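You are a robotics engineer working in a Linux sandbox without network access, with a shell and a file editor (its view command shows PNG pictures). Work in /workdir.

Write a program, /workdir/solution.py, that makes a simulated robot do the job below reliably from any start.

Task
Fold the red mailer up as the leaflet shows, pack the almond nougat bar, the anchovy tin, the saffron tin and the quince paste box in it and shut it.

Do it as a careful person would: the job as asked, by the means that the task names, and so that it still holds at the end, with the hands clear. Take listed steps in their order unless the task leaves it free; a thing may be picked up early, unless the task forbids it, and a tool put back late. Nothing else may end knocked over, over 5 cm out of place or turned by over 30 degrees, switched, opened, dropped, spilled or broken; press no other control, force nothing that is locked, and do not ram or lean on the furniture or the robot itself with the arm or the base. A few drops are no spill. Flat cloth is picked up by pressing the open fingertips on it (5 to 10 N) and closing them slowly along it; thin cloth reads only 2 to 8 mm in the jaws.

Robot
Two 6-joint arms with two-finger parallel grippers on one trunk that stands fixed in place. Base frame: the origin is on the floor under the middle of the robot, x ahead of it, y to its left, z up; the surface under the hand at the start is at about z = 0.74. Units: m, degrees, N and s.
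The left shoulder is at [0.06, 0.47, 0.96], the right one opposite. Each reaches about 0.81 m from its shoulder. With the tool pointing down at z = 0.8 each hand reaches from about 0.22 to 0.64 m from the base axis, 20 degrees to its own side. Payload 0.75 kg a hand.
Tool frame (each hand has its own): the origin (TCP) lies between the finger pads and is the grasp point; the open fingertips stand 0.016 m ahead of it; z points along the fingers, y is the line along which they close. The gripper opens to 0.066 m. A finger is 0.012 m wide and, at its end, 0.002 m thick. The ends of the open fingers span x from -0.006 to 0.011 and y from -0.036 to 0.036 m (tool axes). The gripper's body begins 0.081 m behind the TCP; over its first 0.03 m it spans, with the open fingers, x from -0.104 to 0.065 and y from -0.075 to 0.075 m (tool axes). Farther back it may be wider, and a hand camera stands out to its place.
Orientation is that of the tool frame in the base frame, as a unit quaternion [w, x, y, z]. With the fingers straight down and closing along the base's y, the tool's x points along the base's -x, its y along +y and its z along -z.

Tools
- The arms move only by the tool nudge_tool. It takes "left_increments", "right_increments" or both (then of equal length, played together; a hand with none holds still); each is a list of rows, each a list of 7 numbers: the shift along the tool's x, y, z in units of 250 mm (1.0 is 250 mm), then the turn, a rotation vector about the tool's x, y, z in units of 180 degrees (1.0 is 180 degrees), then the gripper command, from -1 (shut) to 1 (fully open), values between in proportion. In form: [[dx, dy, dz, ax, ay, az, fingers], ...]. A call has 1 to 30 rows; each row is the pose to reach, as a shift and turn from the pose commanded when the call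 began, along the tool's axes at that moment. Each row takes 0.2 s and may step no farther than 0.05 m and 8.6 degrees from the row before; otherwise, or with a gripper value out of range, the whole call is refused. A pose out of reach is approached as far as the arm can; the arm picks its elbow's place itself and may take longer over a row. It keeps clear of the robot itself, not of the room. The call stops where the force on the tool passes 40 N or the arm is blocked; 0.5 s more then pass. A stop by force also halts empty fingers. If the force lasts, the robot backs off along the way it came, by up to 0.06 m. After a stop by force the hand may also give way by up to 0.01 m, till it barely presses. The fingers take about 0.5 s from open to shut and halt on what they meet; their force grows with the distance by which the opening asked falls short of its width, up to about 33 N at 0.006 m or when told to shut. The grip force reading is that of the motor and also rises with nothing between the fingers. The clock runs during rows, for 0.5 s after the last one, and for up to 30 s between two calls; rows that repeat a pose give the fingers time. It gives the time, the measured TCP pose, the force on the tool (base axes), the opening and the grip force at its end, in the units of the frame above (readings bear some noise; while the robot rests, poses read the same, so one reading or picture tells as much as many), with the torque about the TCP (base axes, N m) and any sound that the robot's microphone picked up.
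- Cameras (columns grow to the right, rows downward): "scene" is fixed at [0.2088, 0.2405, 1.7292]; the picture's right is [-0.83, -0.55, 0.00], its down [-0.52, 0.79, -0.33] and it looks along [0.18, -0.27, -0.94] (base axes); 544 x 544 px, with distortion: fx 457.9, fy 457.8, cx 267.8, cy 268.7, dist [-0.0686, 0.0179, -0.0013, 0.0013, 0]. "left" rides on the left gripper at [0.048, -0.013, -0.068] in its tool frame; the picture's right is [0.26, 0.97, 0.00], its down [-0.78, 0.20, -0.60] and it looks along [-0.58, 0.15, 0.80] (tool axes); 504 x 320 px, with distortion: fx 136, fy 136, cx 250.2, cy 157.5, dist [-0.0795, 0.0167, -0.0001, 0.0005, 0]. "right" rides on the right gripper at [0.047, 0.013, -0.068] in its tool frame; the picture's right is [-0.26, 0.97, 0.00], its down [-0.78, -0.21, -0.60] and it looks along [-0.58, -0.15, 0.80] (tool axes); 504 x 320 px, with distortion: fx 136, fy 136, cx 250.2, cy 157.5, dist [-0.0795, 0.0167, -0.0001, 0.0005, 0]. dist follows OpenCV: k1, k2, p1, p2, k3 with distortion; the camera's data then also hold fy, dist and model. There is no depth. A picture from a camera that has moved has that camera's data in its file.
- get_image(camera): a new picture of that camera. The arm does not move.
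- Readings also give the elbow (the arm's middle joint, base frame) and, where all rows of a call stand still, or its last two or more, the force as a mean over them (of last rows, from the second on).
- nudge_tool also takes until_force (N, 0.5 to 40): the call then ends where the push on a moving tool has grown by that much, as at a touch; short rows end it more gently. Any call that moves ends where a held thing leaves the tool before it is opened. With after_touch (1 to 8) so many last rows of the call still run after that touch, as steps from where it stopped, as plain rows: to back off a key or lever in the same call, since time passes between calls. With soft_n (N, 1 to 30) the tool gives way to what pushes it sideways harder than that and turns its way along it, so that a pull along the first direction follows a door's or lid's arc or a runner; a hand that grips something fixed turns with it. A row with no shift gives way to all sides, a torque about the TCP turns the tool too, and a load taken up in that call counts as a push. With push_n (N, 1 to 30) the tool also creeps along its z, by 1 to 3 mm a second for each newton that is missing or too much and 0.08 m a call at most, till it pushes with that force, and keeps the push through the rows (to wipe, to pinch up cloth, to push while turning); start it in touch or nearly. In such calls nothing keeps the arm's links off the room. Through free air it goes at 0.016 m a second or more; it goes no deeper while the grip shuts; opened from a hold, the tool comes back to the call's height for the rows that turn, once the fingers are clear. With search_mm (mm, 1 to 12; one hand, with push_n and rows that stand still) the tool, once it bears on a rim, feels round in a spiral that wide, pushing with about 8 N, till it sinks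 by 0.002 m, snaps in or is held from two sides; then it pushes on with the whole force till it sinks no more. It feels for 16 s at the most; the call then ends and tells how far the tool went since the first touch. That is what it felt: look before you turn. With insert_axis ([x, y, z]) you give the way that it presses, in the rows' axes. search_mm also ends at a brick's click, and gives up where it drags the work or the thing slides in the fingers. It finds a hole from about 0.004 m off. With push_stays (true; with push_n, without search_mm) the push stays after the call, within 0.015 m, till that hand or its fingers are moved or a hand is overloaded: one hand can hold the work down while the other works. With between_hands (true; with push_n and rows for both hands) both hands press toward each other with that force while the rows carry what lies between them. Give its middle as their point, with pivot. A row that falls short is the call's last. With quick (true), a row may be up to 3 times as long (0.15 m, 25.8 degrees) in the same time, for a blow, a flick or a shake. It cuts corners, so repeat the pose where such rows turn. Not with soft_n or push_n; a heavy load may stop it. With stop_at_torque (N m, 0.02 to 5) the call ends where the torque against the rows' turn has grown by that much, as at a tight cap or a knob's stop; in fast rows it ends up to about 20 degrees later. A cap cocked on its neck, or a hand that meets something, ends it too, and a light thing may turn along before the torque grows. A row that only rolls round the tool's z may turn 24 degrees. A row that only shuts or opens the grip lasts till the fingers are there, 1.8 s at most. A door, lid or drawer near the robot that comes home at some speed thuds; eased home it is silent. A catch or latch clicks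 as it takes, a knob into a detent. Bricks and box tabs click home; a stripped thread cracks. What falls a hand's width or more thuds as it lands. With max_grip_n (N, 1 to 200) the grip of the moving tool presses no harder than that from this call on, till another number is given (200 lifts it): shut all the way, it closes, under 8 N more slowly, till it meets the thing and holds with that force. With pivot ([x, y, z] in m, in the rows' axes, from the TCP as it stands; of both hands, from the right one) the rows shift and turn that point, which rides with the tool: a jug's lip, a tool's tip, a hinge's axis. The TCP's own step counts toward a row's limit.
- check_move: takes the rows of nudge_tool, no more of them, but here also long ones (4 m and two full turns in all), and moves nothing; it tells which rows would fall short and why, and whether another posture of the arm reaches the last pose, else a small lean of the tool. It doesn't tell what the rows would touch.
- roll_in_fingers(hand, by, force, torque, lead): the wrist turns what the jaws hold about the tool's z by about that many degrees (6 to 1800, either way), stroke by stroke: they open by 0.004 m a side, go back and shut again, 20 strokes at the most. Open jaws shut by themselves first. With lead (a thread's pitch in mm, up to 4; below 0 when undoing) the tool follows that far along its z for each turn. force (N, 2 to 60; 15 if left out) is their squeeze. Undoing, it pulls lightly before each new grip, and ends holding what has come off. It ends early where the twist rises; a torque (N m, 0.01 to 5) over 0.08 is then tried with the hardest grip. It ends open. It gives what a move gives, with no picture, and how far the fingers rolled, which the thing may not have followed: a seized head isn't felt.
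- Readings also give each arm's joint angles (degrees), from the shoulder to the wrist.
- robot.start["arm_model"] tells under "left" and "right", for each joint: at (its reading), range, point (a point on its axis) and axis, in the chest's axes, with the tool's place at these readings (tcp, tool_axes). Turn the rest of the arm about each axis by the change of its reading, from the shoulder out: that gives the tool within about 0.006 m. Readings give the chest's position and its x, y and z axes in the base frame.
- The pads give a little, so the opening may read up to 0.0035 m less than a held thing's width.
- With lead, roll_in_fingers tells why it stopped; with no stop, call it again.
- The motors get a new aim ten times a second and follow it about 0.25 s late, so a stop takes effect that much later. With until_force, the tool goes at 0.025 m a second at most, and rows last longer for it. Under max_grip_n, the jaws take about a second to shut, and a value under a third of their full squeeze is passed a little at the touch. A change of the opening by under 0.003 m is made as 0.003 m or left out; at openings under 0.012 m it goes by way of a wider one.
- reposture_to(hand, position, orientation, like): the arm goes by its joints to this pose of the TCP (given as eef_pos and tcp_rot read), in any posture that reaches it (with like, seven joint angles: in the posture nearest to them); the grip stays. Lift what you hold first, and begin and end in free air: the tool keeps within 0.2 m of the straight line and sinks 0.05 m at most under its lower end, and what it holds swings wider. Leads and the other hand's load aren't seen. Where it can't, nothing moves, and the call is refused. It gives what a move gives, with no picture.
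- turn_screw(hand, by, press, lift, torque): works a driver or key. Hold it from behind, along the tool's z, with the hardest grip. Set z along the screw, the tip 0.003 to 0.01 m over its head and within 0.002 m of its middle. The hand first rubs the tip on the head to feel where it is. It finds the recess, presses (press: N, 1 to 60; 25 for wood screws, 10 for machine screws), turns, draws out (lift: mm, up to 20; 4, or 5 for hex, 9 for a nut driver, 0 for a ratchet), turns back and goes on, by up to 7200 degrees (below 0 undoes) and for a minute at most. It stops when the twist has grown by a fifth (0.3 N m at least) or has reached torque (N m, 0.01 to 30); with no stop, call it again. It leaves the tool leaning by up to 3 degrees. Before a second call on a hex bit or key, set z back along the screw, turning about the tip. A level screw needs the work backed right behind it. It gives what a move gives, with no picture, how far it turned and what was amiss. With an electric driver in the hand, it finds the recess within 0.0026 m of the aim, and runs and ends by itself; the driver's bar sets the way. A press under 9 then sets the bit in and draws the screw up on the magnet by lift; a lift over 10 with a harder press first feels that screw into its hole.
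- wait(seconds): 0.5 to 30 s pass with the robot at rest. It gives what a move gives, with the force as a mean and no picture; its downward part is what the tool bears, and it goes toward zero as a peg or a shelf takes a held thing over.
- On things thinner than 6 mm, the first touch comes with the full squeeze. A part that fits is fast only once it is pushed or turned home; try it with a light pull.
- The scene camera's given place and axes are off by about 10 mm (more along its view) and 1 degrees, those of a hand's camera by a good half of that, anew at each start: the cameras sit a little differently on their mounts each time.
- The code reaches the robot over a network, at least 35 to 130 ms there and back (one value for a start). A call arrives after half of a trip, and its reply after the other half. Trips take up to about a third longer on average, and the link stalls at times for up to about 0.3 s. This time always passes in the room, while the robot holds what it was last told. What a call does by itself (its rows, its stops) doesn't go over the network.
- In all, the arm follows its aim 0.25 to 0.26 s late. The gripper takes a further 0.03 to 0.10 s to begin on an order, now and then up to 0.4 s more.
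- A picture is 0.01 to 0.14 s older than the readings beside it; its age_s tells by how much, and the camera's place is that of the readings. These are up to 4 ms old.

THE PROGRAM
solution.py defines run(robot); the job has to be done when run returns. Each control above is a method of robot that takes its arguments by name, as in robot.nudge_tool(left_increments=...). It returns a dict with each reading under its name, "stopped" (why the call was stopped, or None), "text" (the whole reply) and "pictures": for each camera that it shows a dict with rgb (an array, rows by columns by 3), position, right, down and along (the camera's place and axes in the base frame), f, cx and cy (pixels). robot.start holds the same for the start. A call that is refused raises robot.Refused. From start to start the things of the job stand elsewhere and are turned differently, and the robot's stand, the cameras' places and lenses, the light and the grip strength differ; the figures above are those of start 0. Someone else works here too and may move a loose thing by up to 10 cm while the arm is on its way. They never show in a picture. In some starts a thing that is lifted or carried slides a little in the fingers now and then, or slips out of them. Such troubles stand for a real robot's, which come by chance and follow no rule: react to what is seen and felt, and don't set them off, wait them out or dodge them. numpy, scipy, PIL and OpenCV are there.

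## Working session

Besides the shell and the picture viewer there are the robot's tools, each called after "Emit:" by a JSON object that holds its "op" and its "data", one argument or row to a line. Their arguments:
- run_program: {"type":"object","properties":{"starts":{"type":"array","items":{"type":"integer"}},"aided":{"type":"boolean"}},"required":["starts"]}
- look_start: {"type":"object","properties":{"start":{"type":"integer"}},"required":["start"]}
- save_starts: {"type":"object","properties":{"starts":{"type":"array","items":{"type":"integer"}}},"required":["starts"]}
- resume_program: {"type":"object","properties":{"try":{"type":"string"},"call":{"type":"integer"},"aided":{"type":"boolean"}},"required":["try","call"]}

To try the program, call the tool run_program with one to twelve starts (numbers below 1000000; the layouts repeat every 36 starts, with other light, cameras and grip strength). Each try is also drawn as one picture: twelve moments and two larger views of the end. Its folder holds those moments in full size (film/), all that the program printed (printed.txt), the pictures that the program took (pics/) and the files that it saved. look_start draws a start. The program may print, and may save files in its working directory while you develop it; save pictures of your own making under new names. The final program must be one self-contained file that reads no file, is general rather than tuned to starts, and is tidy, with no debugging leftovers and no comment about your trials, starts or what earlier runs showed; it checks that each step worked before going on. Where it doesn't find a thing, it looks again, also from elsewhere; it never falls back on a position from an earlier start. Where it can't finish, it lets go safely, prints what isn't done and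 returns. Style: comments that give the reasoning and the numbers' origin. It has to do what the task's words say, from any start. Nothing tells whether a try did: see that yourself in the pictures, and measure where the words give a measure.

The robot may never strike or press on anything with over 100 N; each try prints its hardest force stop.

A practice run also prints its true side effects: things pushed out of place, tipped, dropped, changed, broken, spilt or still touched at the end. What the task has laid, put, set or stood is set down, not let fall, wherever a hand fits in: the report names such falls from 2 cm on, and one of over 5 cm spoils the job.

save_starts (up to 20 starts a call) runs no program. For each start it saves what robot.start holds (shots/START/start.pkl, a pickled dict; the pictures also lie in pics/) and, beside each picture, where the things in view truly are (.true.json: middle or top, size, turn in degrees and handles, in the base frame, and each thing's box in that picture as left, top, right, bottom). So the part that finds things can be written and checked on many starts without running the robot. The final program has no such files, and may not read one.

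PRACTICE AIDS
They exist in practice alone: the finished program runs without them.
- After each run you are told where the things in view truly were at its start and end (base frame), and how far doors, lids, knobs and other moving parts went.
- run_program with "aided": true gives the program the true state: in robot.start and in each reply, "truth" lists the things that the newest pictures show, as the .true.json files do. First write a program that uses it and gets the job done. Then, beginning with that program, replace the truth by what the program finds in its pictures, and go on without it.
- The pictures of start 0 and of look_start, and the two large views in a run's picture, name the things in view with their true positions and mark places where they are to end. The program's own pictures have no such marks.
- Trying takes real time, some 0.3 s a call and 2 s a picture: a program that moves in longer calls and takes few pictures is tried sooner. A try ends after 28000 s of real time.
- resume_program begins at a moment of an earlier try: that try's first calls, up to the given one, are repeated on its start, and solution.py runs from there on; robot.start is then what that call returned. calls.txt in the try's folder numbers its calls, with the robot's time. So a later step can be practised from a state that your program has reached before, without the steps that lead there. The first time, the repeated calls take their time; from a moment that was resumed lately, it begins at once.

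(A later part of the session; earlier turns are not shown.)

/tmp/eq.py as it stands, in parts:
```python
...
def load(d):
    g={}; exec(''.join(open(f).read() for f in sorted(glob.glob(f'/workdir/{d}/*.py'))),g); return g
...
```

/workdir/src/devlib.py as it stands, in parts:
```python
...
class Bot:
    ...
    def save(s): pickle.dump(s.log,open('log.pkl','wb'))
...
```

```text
truly, at the start (base frame, m): red mailer middle [0.344, 0.06, 0.741], turned -81.0 degrees; almond nougat bar middle [0.394, -0.266, 0.752], turned 74.0 degrees; red mailer inside top [0.348, 0.061, 0.743], turned -81.0 degrees; anchovy tin middle [0.47, -0.287, 0.752], turned 74.0 degrees; saffron tin middle [0.555, -0.354, 0.752], turned 164.0 degrees; quince paste box middle [0.577, -0.273, 0.752], turned 164.0 degrees; red mailer front wall middle [0.258, 0.046, 0.741], turned to 0.0 degrees (shut 90.0, open 0.0); red mailer right front ear middle [0.279, -0.073, 0.741], turned to -0.0 degrees (shut 90.0, open 0.0); red mailer right outer wall middle [0.365, -0.065, 0.741], turned to -0.0 degrees (shut 90.0, open 0.0); red mailer left front ear middle [0.239, 0.166, 0.741], turned to -0.0 degrees (shut 90.0, open 0.0); red mailer back wall middle [0.431, 0.075, 0.741], turned to -0.0 degrees (shut 90.0, open 0.0); red mailer left outer wall middle [0.323, 0.186, 0.741], turned to -0.0 degrees (shut 90.0, open 0.0); red mailer right wall top middle [0.371, -0.097, 0.741], turned to 0.0 degrees (shut 90.0, open 0.0); black treats tray middle [0.489, -0.292, 0.746], turned 74.0 degrees; red mailer left wall top middle [0.318, 0.218, 0.741], turned to 0.0 degrees (shut 90.0, open 0.0); red mailer right back ear middle [0.45, -0.045, 0.741], turned to 0.0 degrees (shut 90.0, open 0.0)
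truly, at the end (base frame, m): red mailer left wall top middle [0.343, 0.154, 0.8], turned to 84.4 degrees (shut 90.0, open 0.0); black treats tray middle [0.489, -0.293, 0.746], turned 74.0 degrees; red mailer left outer wall middle [0.344, 0.157, 0.771], turned to 89.5 degrees (shut 90.0, open 0.0); red mailer left inner wall middle [0.343, 0.15, 0.772], turned to 94.9 degrees (shut 90.0, open 0.0); red mailer lid middle [0.334, 0.059, 0.797], turned to 91.0 degrees (shut 90.0, open 0.0); red mailer front wall middle [0.275, 0.065, 0.77], turned to 89.1 degrees (shut 90.0, open 0.0); red mailer tuck flap middle [0.278, 0.064, 0.769], turned to 88.6 degrees (shut 90.0, open 0.0); red mailer right wall top middle [0.325, -0.036, 0.8], turned to 80.0 degrees (shut 90.0, open 0.0); red mailer back wall middle [0.392, 0.053, 0.771], turned to 91.3 degrees (shut 90.0, open 0.0); red mailer right outer wall middle [0.325, -0.039, 0.771], turned to 89.6 degrees (shut 90.0, open 0.0); red mailer right inner wall middle [0.325, -0.032, 0.772], turned to 99.2 degrees (shut 90.0, open 0.0)
truly, parts that move: red mailer front wall turns from 90 (shut) to 0 (open) degrees: 0 at the start, -0.1 to 147.4 on the way, 89.1 at the end; red mailer right front ear turns from 90 (shut) to 0 (open) degrees: -0 at the start, -12.8 to 163.8 on the way, 89.5 at the end; red mailer right outer wall turns from 90 (shut) to 0 (open) degrees: -0 at the start, -0.6 to 90.5 on the way, 89.6 at the end; red mailer left front ear turns from 90 (shut) to 0 (open) degrees: -0 at the start, -33.7 to 161.9 on the way, 89.5 at the end; red mailer back wall turns from 90 (shut) to 0 (open) degrees: -0 at the start, -0.1 to 147.9 on the way, 91.3 at the end; red mailer left outer wall turns from 90 (shut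) to 0 (open) degrees: -0 at the start, -0 to 90.5 on the way, 89.5 at the end; red mailer right wall top turns from 90 (shut) to 0 (open) degrees: 0 at the start, -0.3 to 99.3 on the way, 80 at the end; red mailer left wall top turns from 90 (shut) to 0 (open) degrees: 0 at the start, -7.5 to 99.4 on the way, 84.4 at the end
The mailer is folded, packed and shut.

start 294: the program ran to its end; ended at 1190 s after 525 calls; force stops 0; side effects: none; picture: runs/062_start294/film.png
truly, at the start (base frame, m): red mailer middle [0.29, 0.251, 0.741], turned -80.0 degrees; almond nougat bar middle [0.301, -0.044, 0.752], turned 24.0 degrees; red mailer inside top [0.294, 0.252, 0.743], turned -80.0 degrees; anchovy tin middle [0.332, -0.116, 0.752], turned 24.0 degrees; saffron tin middle [0.333, -0.224, 0.752], turned 114.0 degrees; quince paste box middle [0.41, -0.191, 0.752], turned 114.0 degrees; black treats tray middle [0.34, -0.134, 0.746], turned 24.0 degrees; red mailer right inner wall middle [0.323, 0.062, 0.741], turned to 0.0 degrees (shut 90.0, open 0.0); red mailer back wall middle [0.377, 0.266, 0.741], turned to -0.0 degrees (shut 90.0, open 0.0); red mailer right back ear middle [0.396, 0.147, 0.741], turned to 0.0 degrees (shut 90.0, open 0.0); red mailer right wall top middle [0.318, 0.094, 0.741], turned to 0.0 degrees (shut 90.0, open 0.0); red mailer right outer wall middle [0.312, 0.126, 0.741], turned to -0.0 degrees (shut 90.0, open 0.0); red mailer lid middle [0.462, 0.281, 0.741], turned to -0.0 degrees (shut 90.0, open 0.0); red mailer right lid wing middle [0.482, 0.175, 0.741], turned to 0.0 degrees (shut 90.0, open 0.0); red mailer front wall middle [0.204, 0.236, 0.741], turned to 0.0 degrees (shut 90.0, open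 0.0); red mailer left back ear middle [0.355, 0.385, 0.741], turned to 0.0 degrees (shut 90.0, open 0.0)
truly, at the end (base frame, m): red mailer left wall top middle [0.347, 0.249, 0.8], turned to 80.8 degrees (shut 90.0, open 0.0); red mailer left outer wall middle [0.348, 0.252, 0.771], turned to 89.6 degrees (shut 90.0, open 0.0); red mailer left inner wall middle [0.347, 0.245, 0.772], turned to 98.4 degrees (shut 90.0, open 0.0); red mailer lid middle [0.337, 0.154, 0.797], turned to 91.0 degrees (shut 90.0, open 0.0); red mailer front wall middle [0.278, 0.16, 0.77], turned to 89.1 degrees (shut 90.0, open 0.0); red mailer tuck flap middle [0.281, 0.16, 0.769], turned to 88.6 degrees (shut 90.0, open 0.0); red mailer back wall middle [0.395, 0.148, 0.771], turned to 91.3 degrees (shut 90.0, open 0.0); black treats tray middle [0.34, -0.134, 0.746], turned 23.0 degrees; red mailer right wall top middle [0.326, 0.059, 0.8], turned to 80.3 degrees (shut 90.0, open 0.0); red mailer right lid wing middle [0.327, 0.068, 0.776], turned to 91.9 degrees (shut 90.0, open 0.0); red mailer right inner wall middle [0.327, 0.063, 0.772], turned to 98.9 degrees (shut 90.0, open 0.0); red mailer right outer wall middle [0.326, 0.056, 0.771], turned to 89.6 degrees (shut 90.0, open 0.0)
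truly, parts that move: red mailer right inner wall turns from 90 (shut) to 0 (open) degrees: 0 at the start, 0 to 111 on the way, 98.9 at the end; red mailer back wall turns from 90 (shut) to 0 (open) degrees: -0 at the start, -0 to 148 on the way, 91.3 at the end; red mailer right back ear turns from 90 (shut) to 0 (open) degrees: 0 at the start, -13.4 to 168.9 on the way, 89.5 at the end; red mailer right wall top turns from 90 (shut) to 0 (open) degrees: 0 at the start, -0.2 to 98.3 on the way, 80.3 at the end; red mailer right outer wall turns from 90 (shut) to 0 (open) degrees: -0 at the start, -0.5 to 90.5 on the way, 89.6 at the end; red mailer lid turns from 90 (shut) to 0 (open) degrees: -0 at the start, -86.4 to 91 on the way, 91 at the end; red mailer right lid wing turns from 90 (shut) to 0 (open) degrees: 0 at the start, 0 to 162.9 on the way, 91.9 at the end; red mailer front wall turns from 90 (shut) to 0 (open) degrees: 0 at the start, -0.1 to 147.5 on the way, 89.1 at the end
The mailer is folded, packed and shut.

start 295: the program ran to its end; ended at 1087 s after 477 calls; force stops 0; side effects: none; picture: runs/062_start295/film.png
truly, at the start (base frame, m): red mailer middle [0.253, 0.152, 0.741], turned -91.0 degrees; almond nougat bar middle [0.217, -0.215, 0.752], turned 91.0 degrees; red mailer inside top [0.257, 0.152, 0.743], turned -91.0 degrees; anchovy tin middle [0.295, -0.214, 0.752], turned 91.0 degrees; saffron tin middle [0.396, -0.254, 0.752], turned -179.0 degrees; quince paste box middle [0.394, -0.17, 0.752], turned -179.0 degrees; red mailer right back ear middle [0.337, 0.03, 0.741], turned to 0.0 degrees (shut 90.0, open 0.0); red mailer right lid wing middle [0.426, 0.041, 0.741], turned to 0.0 degrees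 (shut 90.0, open 0.0); red mailer back wall middle [0.341, 0.151, 0.741], turned to -0.0 degrees (shut 90.0, open 0.0); red mailer right outer wall middle [0.25, 0.025, 0.741], turned to -0.0 degrees (shut 90.0, open 0.0); red mailer lid middle [0.427, 0.149, 0.741], turned to -0.0 degrees (shut 90.0, open 0.0); red mailer right wall top middle [0.25, -0.007, 0.741], turned to 0.0 degrees (shut 90.0, open 0.0); red mailer right inner wall middle [0.249, -0.039, 0.741], turned to 0.0 degrees (shut 90.0, open 0.0); red mailer tuck flap middle [0.51, 0.148, 0.741], turned to -0.0 degrees (shut 90.0, open 0.0); red mailer right front ear middle [0.164, 0.033, 0.741], turned to -0.0 degrees (shut 90.0, open 0.0); black treats tray middle [0.315, -0.214, 0.746], turned 91.0 degrees
truly, at the end (base frame, m): black treats tray middle [0.315, -0.214, 0.746], turned 91.0 degrees; red mailer left wall top middle [0.353, 0.149, 0.8], turned to 81.0 degrees (shut 90.0, open 0.0); red mailer left outer wall middle [0.353, 0.152, 0.771], turned to 89.6 degrees (shut 90.0, open 0.0); red mailer left inner wall middle [0.352, 0.145, 0.772], turned to 98.2 degrees (shut 90.0, open 0.0); red mailer lid middle [0.344, 0.054, 0.797], turned to 91.0 degrees (shut 90.0, open 0.0); red mailer front wall middle [0.285, 0.059, 0.77], turned to 89.1 degrees (shut 90.0, open 0.0); red mailer tuck flap middle [0.288, 0.059, 0.769], turned to 88.6 degrees (shut 90.0, open 0.0); red mailer right wall top middle [0.335, -0.041, 0.8], turned to 79.7 degrees (shut 90.0, open 0.0); red mailer right outer wall middle [0.335, -0.044, 0.771], turned to 89.6 degrees (shut 90.0, open 0.0); red mailer back wall middle [0.402, 0.048, 0.771], turned to 91.3 degrees (shut 90.0, open 0.0); red mailer right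 inner wall middle [0.336, -0.037, 0.772], turned to 99.4 degrees (shut 90.0, open 0.0); red mailer right lid wing middle [0.336, -0.033, 0.776], turned to 89.2 degrees (shut 90.0, open 0.0)
truly, parts that move: red mailer right back ear turns from 90 (shut) to 0 (open) degrees: 0 at the start, -15.5 to 165.3 on the way, 89.5 at the end; red mailer right lid wing turns from 90 (shut) to 0 (open) degrees: 0 at the start, 0 to 157.1 on the way, 89.2 at the end; red mailer back wall turns from 90 (shut) to 0 (open) degrees: -0 at the start, -0 to 148.8 on the way, 91.3 at the end; red mailer right outer wall turns from 90 (shut) to 0 (open) degrees: -0 at the start, -0.6 to 90.5 on the way, 89.6 at the end; red mailer lid turns from 90 (shut) to 0 (open) degrees: -0 at the start, -86.4 to 91 on the way, 91 at the end; red mailer right wall top turns from 90 (shut) to 0 (open) degrees: 0 at the start, -0.3 to 96.3 on the way, 79.7 at the end; red mailer right inner wall turns from 90 (shut) to 0 (open) degrees: 0 at the start, 0 to 111.3 on the way, 99.4 at the end; red mailer tuck flap turns from 90 (shut) to 0 (open) degrees: -0 at the start, -0 to 135.8 on the way, 88.6 at the end
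packing the almond nougat bar: the almond nougat bar isn't where it was
The mailer is folded, packed and shut.
```

```bash
cd /workdir; cmp <(cat p_062/*.py) solution.py && echo same; python3 - <<'E'
from PIL import Image, ImageDraw
import glob,re
W=Image.new('RGB',(1600,1200))
for i,n in enumerate(range(284,296)):
    f=sorted(glob.glob(f'/workdir/runs/062_start{n}/film/*'))[-1]
    im=Image.open(f).convert('RGB').crop((120,0,520,400)); ImageDraw.Draw(im).text((4,4),str(n),fill='yellow'); W.paste(im,(i%4*400,i//4*400))
W.save('/workdir/v/end062.png')
E
tail -32 runs/062_start284/calls.txt | cut -c1-160; ls runs/062_start284/pics/*.png | tail -14
```

```text
same
425 979.0 s nudge_tool
426 981.2 s nudge_tool
427 983.1 s nudge_tool
428 983.2 s get_image
429 985.4 s nudge_tool
430 990.4 s nudge_tool
431 992.0 s nudge_tool
432 992.9 s nudge_tool
433 993.0 s get_image
434 993.1 s get_image
435 995.5 s nudge_tool
436 999.3 s nudge_tool
437 1002.7 s nudge_tool
438 1005.1 s nudge_tool
439 1009.9 s nudge_tool
440 1012.3 s nudge_tool
441 1013.5 s nudge_tool
442 1018.1 s nudge_tool
443 1022.5 s nudge_tool
444 1025.1 s nudge_tool
445 1026.5 s nudge_tool
446 1037.0 s wait
447 1039.2 s nudge_tool
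448 1040.8 s nudge_tool
449 1043.6 s nudge_tool
450 1043.7 s get_image
451 1043.8 s get_image
452 1053.5 s nudge_tool
453 1056.1 s nudge_tool
454 1057.1 s nudge_tool
455 1058.1 s nudge_tool
456 1061.1 s nudge_tool
runs/062_start284/pics/432_right.png
runs/062_start284/pics/434_right.png
runs/062_start284/pics/440_right.png
runs/062_start284/pics/441_scene.png
runs/062_start284/pics/447_right.png
runs/062_start284/pics/453_right.png
runs/062_start284/pics/455_right.png
runs/062_start284/pics/461_right.png
runs/062_start284/pics/462_scene.png
runs/062_start284/pics/468_right.png
runs/062_start284/pics/473_right.png
runs/062_start284/pics/474_scene.png
runs/062_start284/pics/490_left.png
runs/062_start284/pics/491_scene.png
```

View /workdir/v/end062.png

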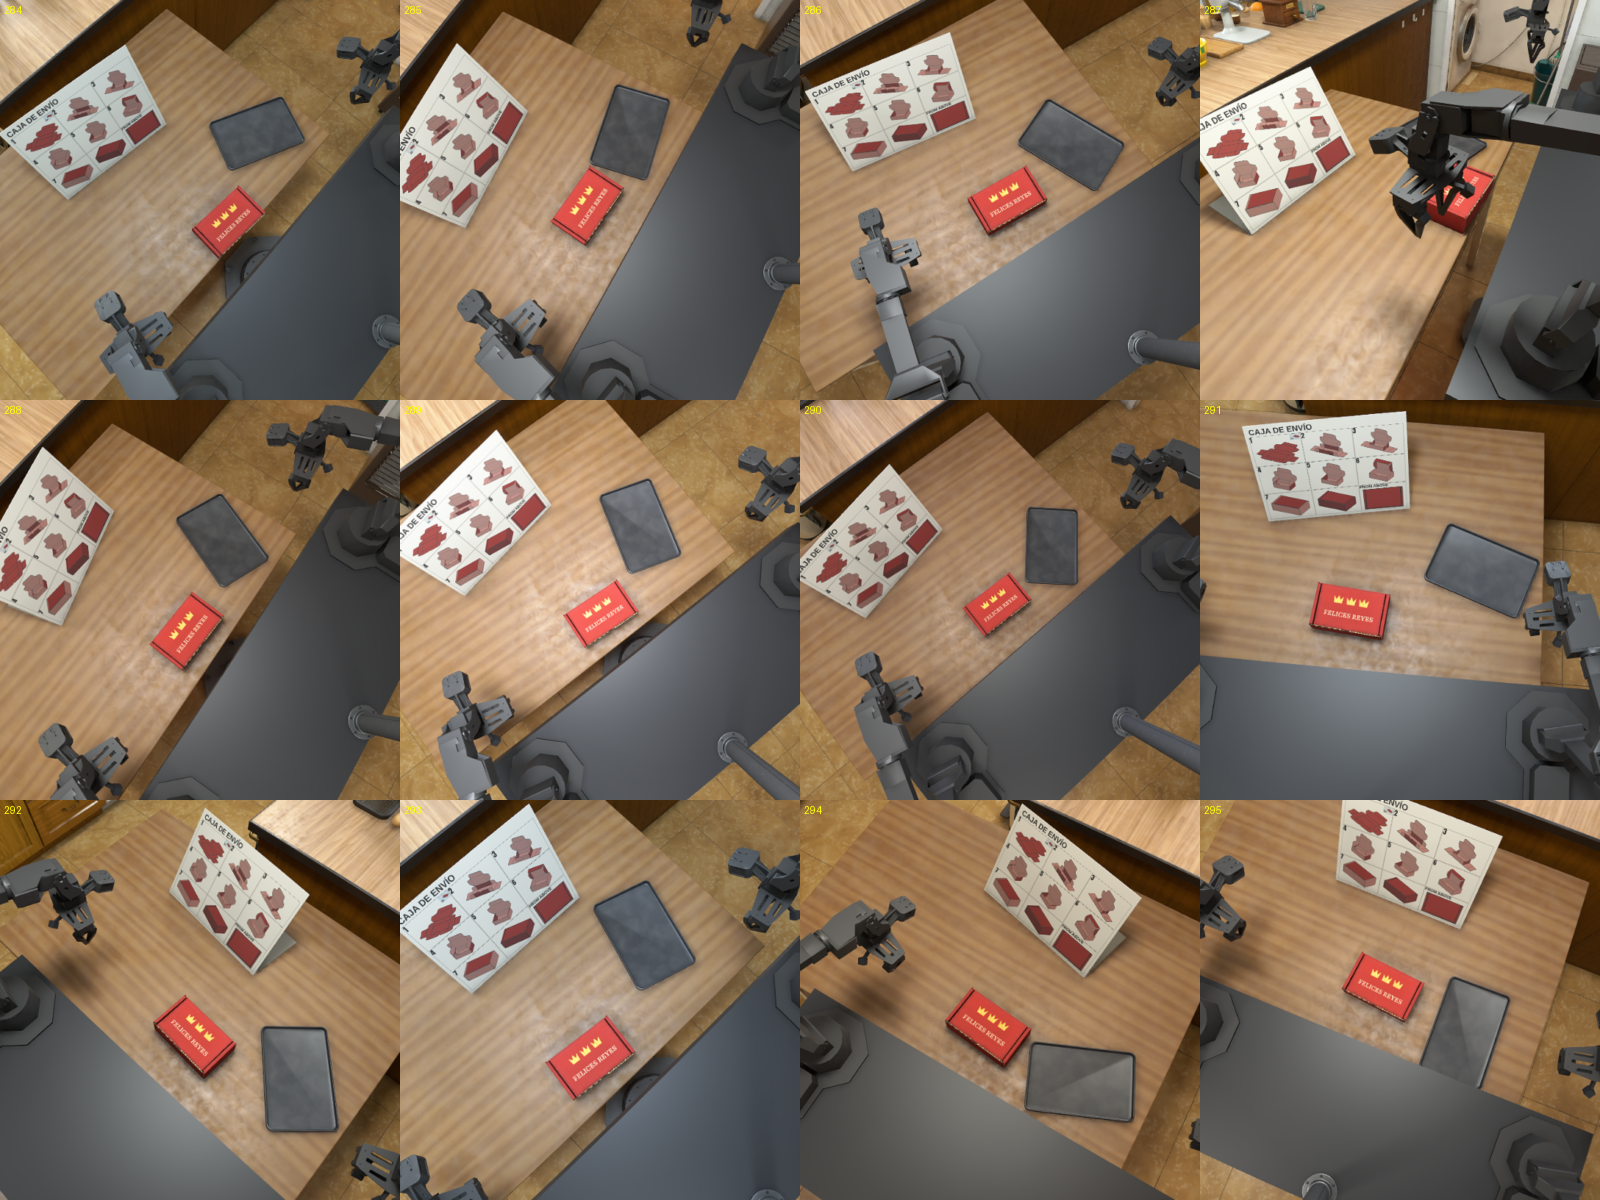

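```bash
cd /workdir; python3 - <<'E'
from PIL import Image, ImageDraw
import glob,re,json,numpy as np
W=Image.new('RGB',(1600,1200))
for i,n in enumerate(range(284,296)):
    fs=sorted(glob.glob(f'/workdir/runs/062_start{n}/pics/*.png'))
    f=[x for x in fs if x.endswith('right.png')][-1]
    s=[x for x in fs if x.endswith('scene.png')][-2]
    d=json.load(open(s[:-3]+'json')); q=np.array([.36,.0,.78])-d['position']; u=[d['cx']+d['f']*(q@d['right'])/(q@d['along']),d['cy']+d['f']*(q@d['down'])/(q@d['along'])]
    im=Image.open(s).convert('RGB').crop((u[0]-130,u[1]-130,u[0]+130,u[1]+130)).resize((400,400),Image.LANCZOS); ImageDraw.Draw(im).text((4,4),f'{n} {s[-13:]}',fill='yellow'); W.paste(im,(i%4*400,i//4*400))
    print(n,[x.split('/')[-1][:-4] for x in fs[-9:]])
W.save('/workdir/v/open062.png')
E
for n in 285 292 295; do echo $n; cat runs/062_start$n/printed.txt; ls runs/062_start$n/pics/*.png | xargs -n1 basename | sed 's/.png//' | tail -42 | paste -sd' '; done; cat sheet.py | head -20
```

```text
284 ['453_right', '455_right', '461_right', '462_scene', '468_right', '473_right', '474_scene', '490_left', '491_scene']
285 ['454_right', '456_right', '462_right', '463_scene', '469_right', '474_right', '475_scene', '491_left', '492_scene']
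286 ['450_right', '452_right', '458_right', '459_scene', '465_right', '470_right', '471_scene', '487_left', '488_scene']
287 ['466_right', '468_right', '474_right', '475_scene', '481_right', '486_right', '487_scene', '503_left', '504_scene']
288 ['443_right', '445_right', '451_right', '452_scene', '458_right', '463_right', '464_scene', '480_left', '481_scene']
289 ['439_right', '441_right', '447_right', '448_scene', '454_right', '459_right', '460_scene', '476_left', '477_scene']
290 ['450_right', '452_right', '458_right', '459_scene', '465_right', '470_right', '471_scene', '487_left', '488_scene']
291 ['451_right', '453_right', '459_right', '460_scene', '466_right', '471_right', '472_scene', '488_left', '489_scene']
292 ['459_right', '461_right', '467_right', '468_scene', '474_right', '479_right', '480_scene', '500_left', '501_scene']
293 ['458_right', '460_right', '466_right', '467_scene', '473_right', '478_right', '479_scene', '496_left', '497_scene']
294 ['523_scene', '529_left', '533_left', '540_left', '541_scene', '544_right', '545_scene', '561_left', '562_scene']
295 ['474_right', '476_right', '482_right', '483_scene', '489_right', '494_right', '495_scene', '511_left', '512_scene']
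285
packing the quince paste box: the quince paste box isn't where it was
The mailer is folded, packed and shut.
315_scene 322_left 332_left 333_scene 336_right 337_scene 350_left 351_scene 355_left 361_left 362_scene 370_right 372_right 378_right 379_scene 385_right 391_right 393_right 399_right 400_scene 406_right 412_right 414_right 420_right 421_scene 427_right 433_right 435_right 441_left 442_scene 444_right 446_right 448_right 454_right 456_right 462_right 463_scene 469_right 474_right 475_scene 491_left 492_scene
292
packing the almond nougat bar: the almond nougat bar has moved
The mailer is folded, packed and shut.
306_left 307_scene 321_left 322_scene 330_left 341_left 342_scene 345_right 346_scene 361_left 362_scene 366_left 372_left 373_scene 382_right 384_right 390_left 391_scene 396_right 398_right 404_right 405_scene 411_right 417_right 419_right 425_right 426_scene 432_right 438_right 440_right 446_right 447_scene 453_right 459_right 461_right 467_right 468_scene 474_right 479_right 480_scene 500_left 501_scene
295
packing the almond nougat bar: the almond nougat bar isn't where it was
The mailer is folded, packed and shut.
331_scene 339_left 350_left 351_scene 354_right 355_scene 368_left 369_scene 373_left 379_left 380_scene 388_right 390_right 396_right 397_scene 403_right 409_right 411_right 417_right 418_scene 424_right 430_right 432_right 438_right 439_scene 445_right 452_right 454_right 461_left 462_scene 464_right 466_right 468_right 474_right 476_right 482_right 483_scene 489_right 494_right 495_scene 511_left 512_scene
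import sys,glob,cv2,numpy as np,os
run=sys.argv[1]; lo,hi=int(sys.argv[2]),int(sys.argv[3]); cams=sys.argv[4].split(',') if len(sys.argv)>4 else ['left','right','scene']
fs=[f for f in sorted(glob.glob(f'/workdir/runs/{run}/pics/*.png')) if lo<=int(os.path.basename(f).split('_')[0])<=hi and os.path.basename(f).split('_')[1][:-4] in cams]
ims=[]
for f in fs:
    im=cv2.imread(f)
    if 'scene' in f: im=im[60:405,:]; 
    im=cv2.resize(im,(504,320)); cv2.putText(im,os.path.basename(f)[:-4],(5,20),0,0.7,(0,255,0),2); ims.append(im)
while len(ims)%3: ims.append(np.zeros_like(ims[0]))
cv2.imwrite('/workdir/v/a.png',np.vstack([np.hstack(ims[i:i+3]) for i in range(0,len(ims),3)])); print([os.path.basename(f) for f in fs])
```

View /workdir/v/open062.png

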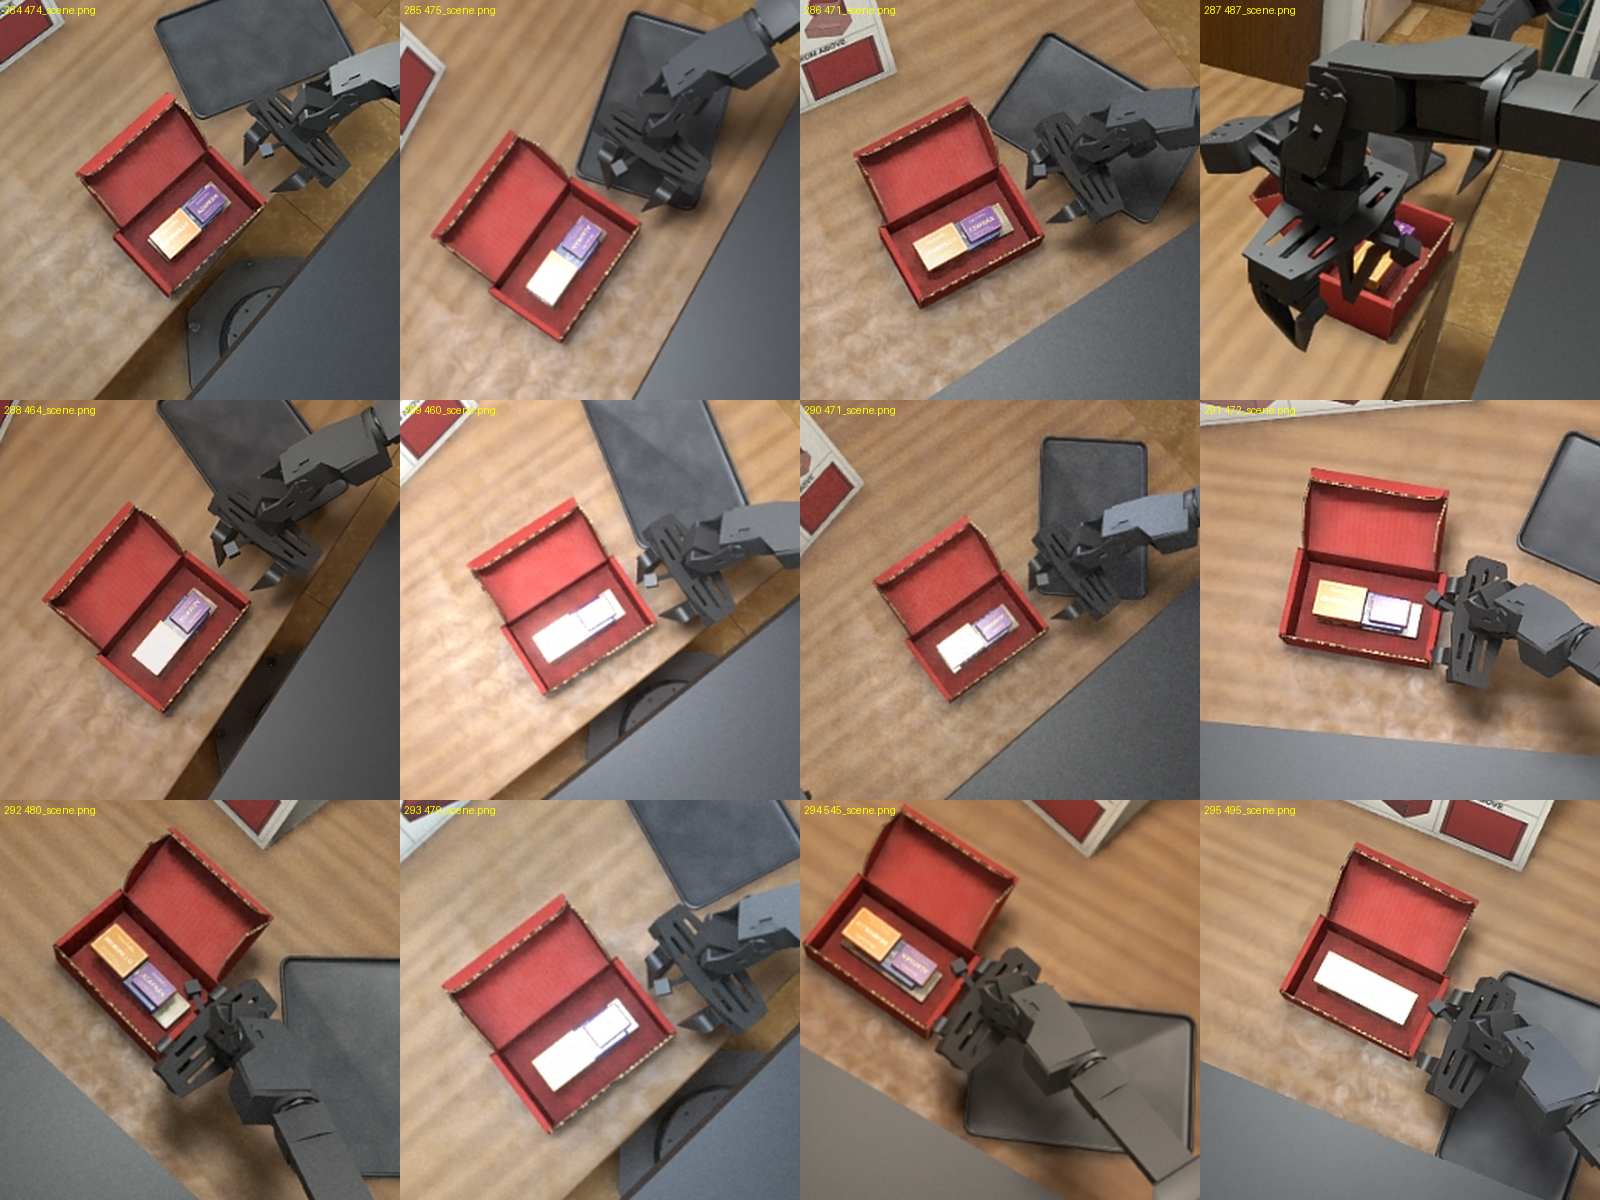

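```bash
cd /workdir; python3 - <<'E'
from PIL import Image, ImageDraw
rows=[(287,['481_right','486_right','503_left','504_scene']),(295,['403_right','424_right','445_right','489_right']),(295,['452_right','454_right','464_right','468_right']),(285,['433_right','435_right','444_right','448_right']),(292,['382_right','384_right','396_right','398_right'])]
W=Image.new('RGB',(504*4,320*5))
for j,(n,fs) in enumerate(rows):
    for i,f in enumerate(fs):
        im=Image.open(f'/workdir/runs/062_start{n}/pics/{f}.png').convert('RGB').resize((504,320)); ImageDraw.Draw(im).text((4,4),f'{n} {f}',fill='lime'); W.paste(im,(i*504,j*320))
W.save('/workdir/v/chk062.png')
E
grep -n "has moved\|isn't where it was" -B8 solution.py | sed -n 1,70p
```

```text
979-    def settle_in(self):
980-        """Find the blank and calibrate on it; again if it has been moved meanwhile."""
981-        views = [View(self.robot.start["pictures"][name]) for name in ("scene", "left", "right")]
982-        for _ in range(3):
983-            self.mailer = self.find_blank(views)
984-            self.park(*([self.right] if self.mailer else [self.left, self.right]))
985-            if self.mailer and self.calibrate():
986-                # The scene camera's pose is fitted to its pictures from before and after.
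987:                # The two agree unless the blank has moved.
--
1020-            return max(fits, key=lambda one: one.score)
1021-
1022-        best = explained(self.mailer, moved)
1023-        if anywhere and best.agreement < 0.55:
1024-            best = max(best, explained(search_around(self.mailer, views), 0.015), key=lambda one: one.score)
1025-        self.agreement = best.agreement
1026-        # Before a further try the mailer has been surveyed, so a poor match is then likelier due to a hand in the way.
1027-        if best.agreement < (0.35 if self.tries == 1 else 0.25) and not anywhere:
1028:            raise Failed("the mailer isn't where it was")
--
1708-        for heights, half in (((0.08,), 0.04), ((0.045, 0.03), 0.012)):
1709-            self.go(arm, [self.over(thing, grasp, height) for height in heights])
1710-            view = self.view(arm)
1711-            seen = search_plane(name, [view], thing.foot, half)
1712-            turn = (seen.yaw - thing.yaw + 90) % 180 - 90
1713-            # Glare can hide its colour, so less is asked of a find that agrees with the last one.
1714-            if seen.score < (0.42 if abs(turn) < 15 and np.abs(seen.foot - thing.foot).max() < 0.015 else 0.65):
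1715-                del self.things[name]
1716:                raise Failed(f"the {name} isn't where it was")
1717-            seen.yaw = thing.yaw + turn
1718-            # Close up the fingers hide much of its outline, so there it is only checked.
1719-            if half > 0.02:
1720-                thing = self.things[name] = self.grounded(refine(seen, view))
1721-            if abs(turn) > 15 or np.linalg.norm((seen.foot - thing.foot)[:2]) > (0.007 if self.tries < 4 else 0.015):
1722-                self.things[name] = self.grounded(seen)
1723:                raise Failed(f"the {name} has moved")
```

View /workdir/v/chk062.png

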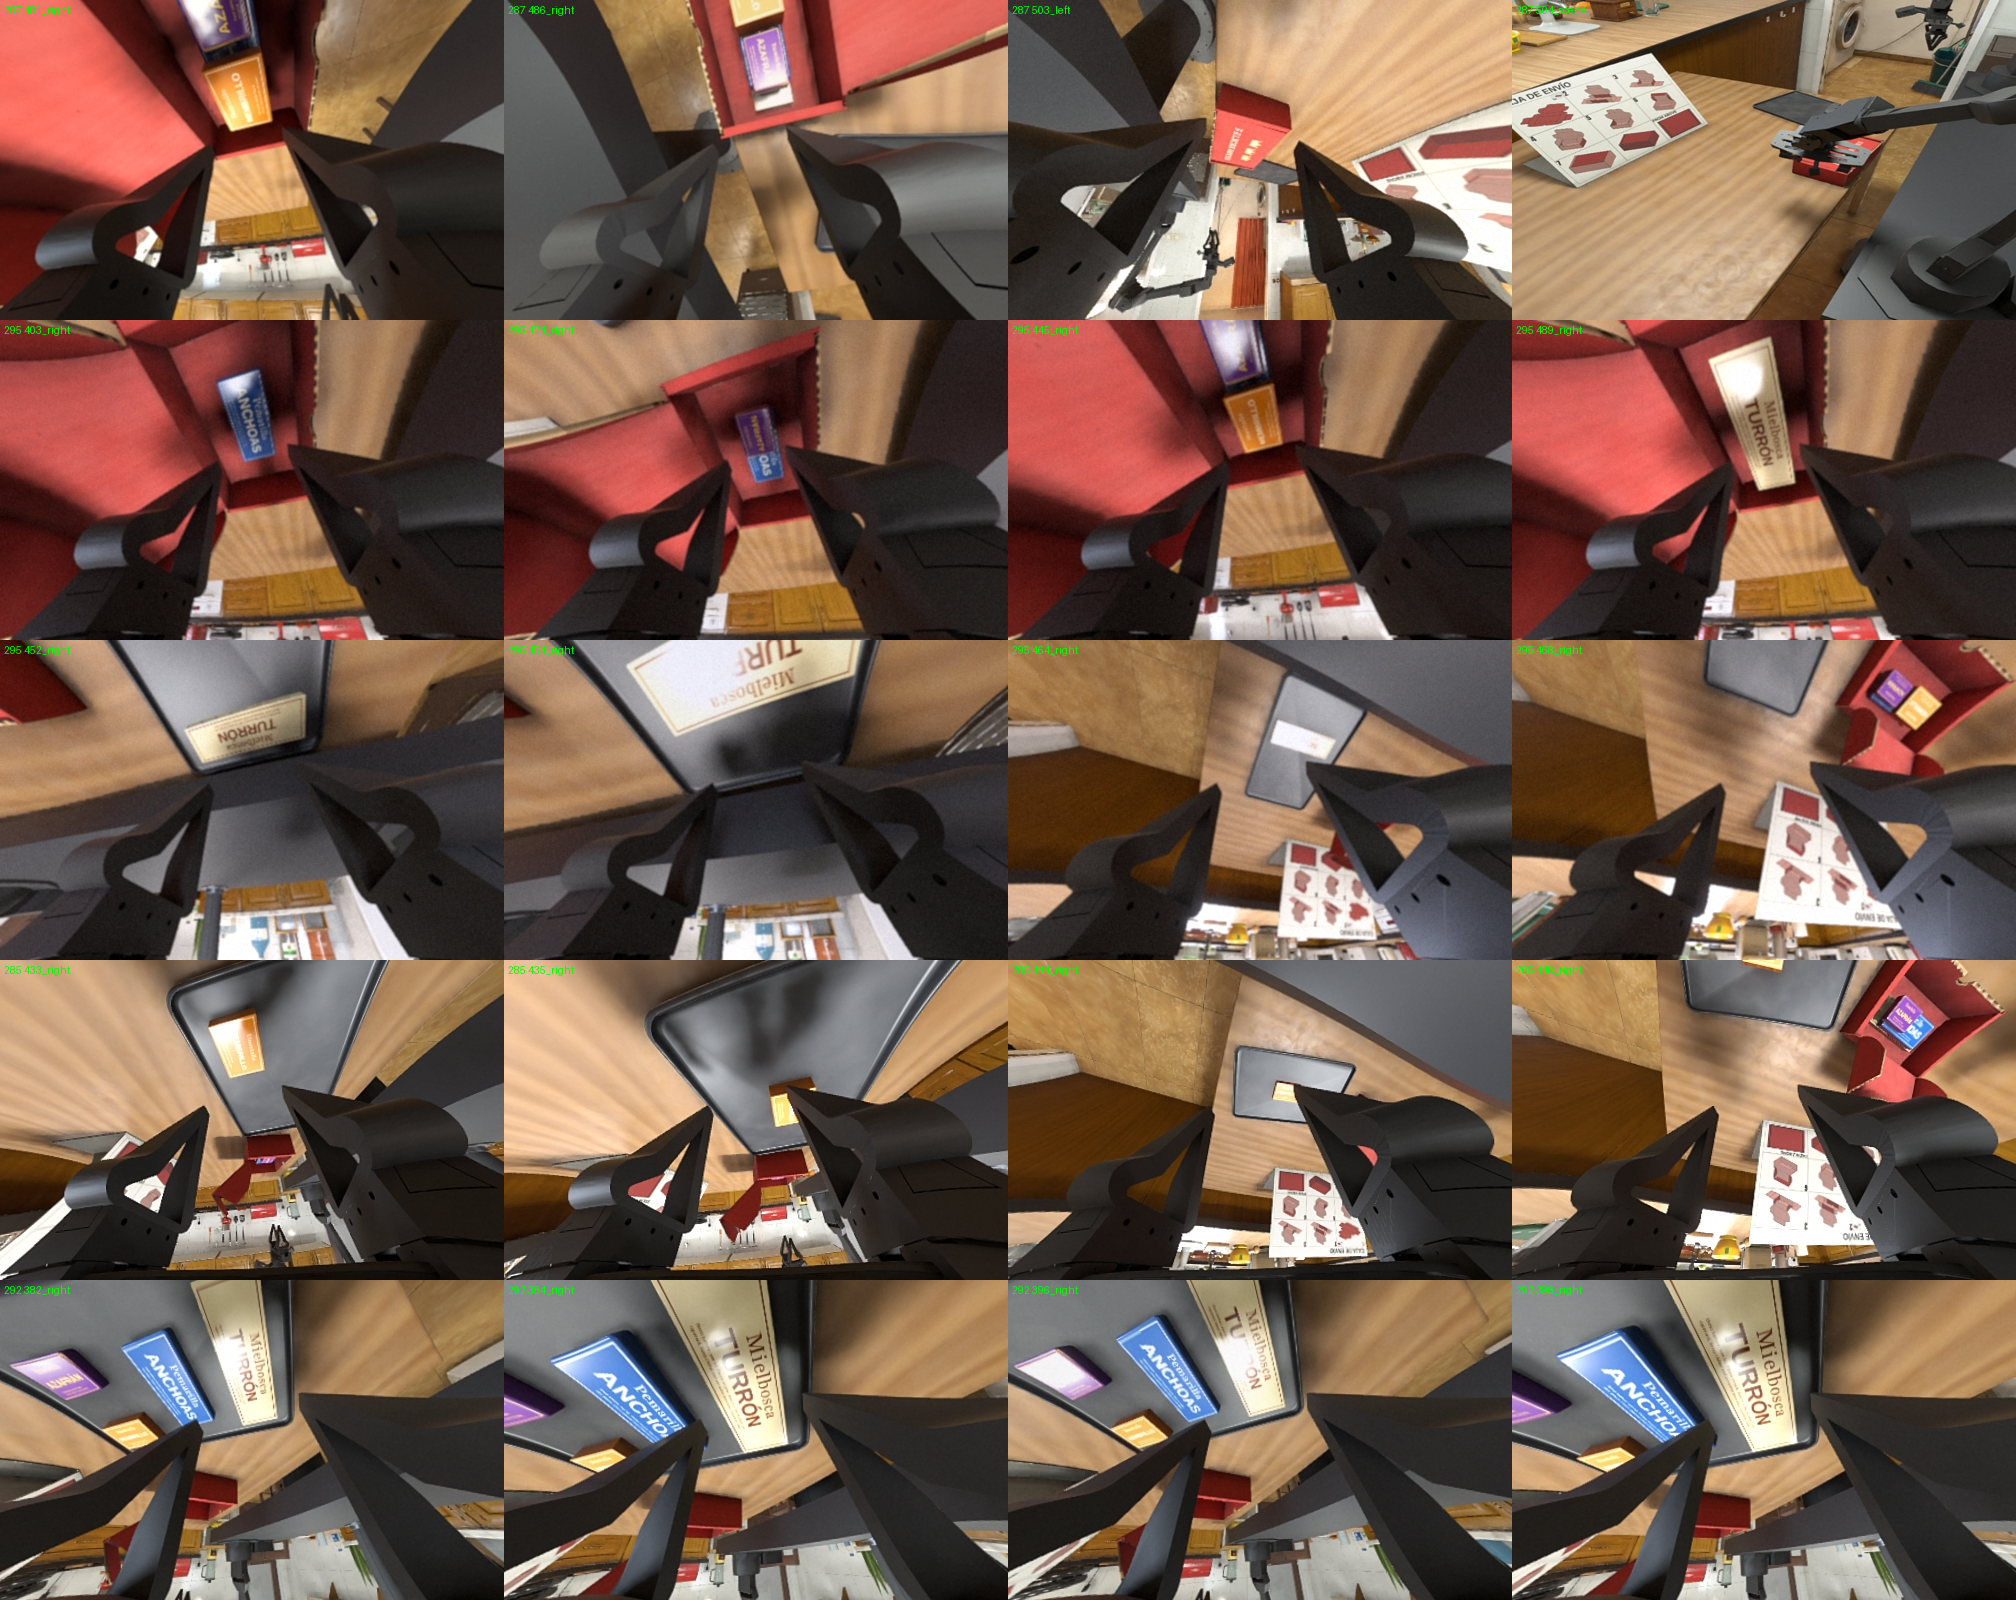

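```bash
cd /workdir; cmp <(cat p_062/*.py) solution.py && echo "same as tested"; head -20 solution.py; grep -n "open(\|pickle\|truth\|imwrite\|\.save\|json" solution.py; grep -n "print(" solution.py; grep -n -i "#.*\(trial\|batch\|earlier run\|logged\|start [0-9]\|TODO\|debug\)" solution.py; for d in runs/*; do if [ ! -f $d/log.pkl ] && [ ! -f $d/dev.txt ]; then echo -n "$d: "; tail -1 $d/printed.txt | cut -c1-90; fi; done | tail -32; ls runs/060*
```

```text
same as tested
"""Fold the red mailer, pack the four treats in it and shut it.

The arms are soft and read some degrees wrong, so both are first calibrated on the flat blank.
The left hand then folds while the right one holds the mailer down; the mailer is turned round
for its second side, because the tray is in the way on the right. The right hand packs.
A model of the mailer is fitted to new pictures after every step, and the next step is always
the first one that this model shows to be undone."""
import copy
import re
from contextlib import suppress

import cv2
import numpy as np
from numpy.lib.stride_tricks import sliding_window_view
from scipy import ndimage

TABLE = 0.74        # height of the table top (m), from the task sheet
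CARD = 0.0026       # thickness of the mailer's board
MM = 0.001
X, Y, Z = np.eye(3)
2063:            print(f"{what}: {why}")
2100:    print("Not done: " + "; ".join(undone) if undone else "The mailer is folded, packed and shut.")
runs/003_start5: [{'name': 'red mailer', 'centre': [0.344, 0.061, 0.741], 'size': [0.196, 0.118, 0.003], 'y
runs/012_start5: 3120 14.8 11.6 1.4
runs/012_start6: 3120 14.8 11.6 1.4
runs/012_start7: 3117 16.8 12.3 1.7
runs/015_start0: KeyError: 'right'
runs/047_start82: KeyError: 'left'
runs/061_start272: Not done: shutting the lid
runs/061_start273: Not done: shutting the lid
runs/061_start274: The mailer is folded, packed and shut.
runs/061_start275: Not done: raising the front wall; folding the left back ear in; folding the left front ear
runs/061_start276: Not done: raising the back wall; raising the front wall; folding the left back ear in; fol
runs/061_start277: The mailer is folded, packed and shut.
runs/061_start278: The mailer is folded, packed and shut.
runs/061_start279: The mailer is folded, packed and shut.
runs/061_start280: The mailer is folded, packed and shut.
runs/061_start281: Not done: raising the back wall; raising the front wall; folding the left back ear in; fol
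runs/061_start282: The mailer is folded, packed and shut.
runs/061_start283: The mailer is folded, packed and shut.
runs/062_start284: The mailer is folded, packed and shut.
runs/062_start285: The mailer is folded, packed and shut.
runs/062_start286: The mailer is folded, packed and shut.
runs/062_start287: The mailer is folded, packed and shut.
runs/062_start288: The mailer is folded, packed and shut.
runs/062_start289: The mailer is folded, packed and shut.
runs/062_start290: The mailer is folded, packed and shut.
runs/062_start291: The mailer is folded, packed and shut.
runs/062_start292: The mailer is folded, packed and shut.
runs/062_start293: The mailer is folded, packed and shut.
runs/062_start294: The mailer is folded, packed and shut.
runs/062_start295: The mailer is folded, packed and shut.
calls.txt
dev.txt
film
film.png
log.pkl
pics
pics.bin
printed.txt
solution.py
```

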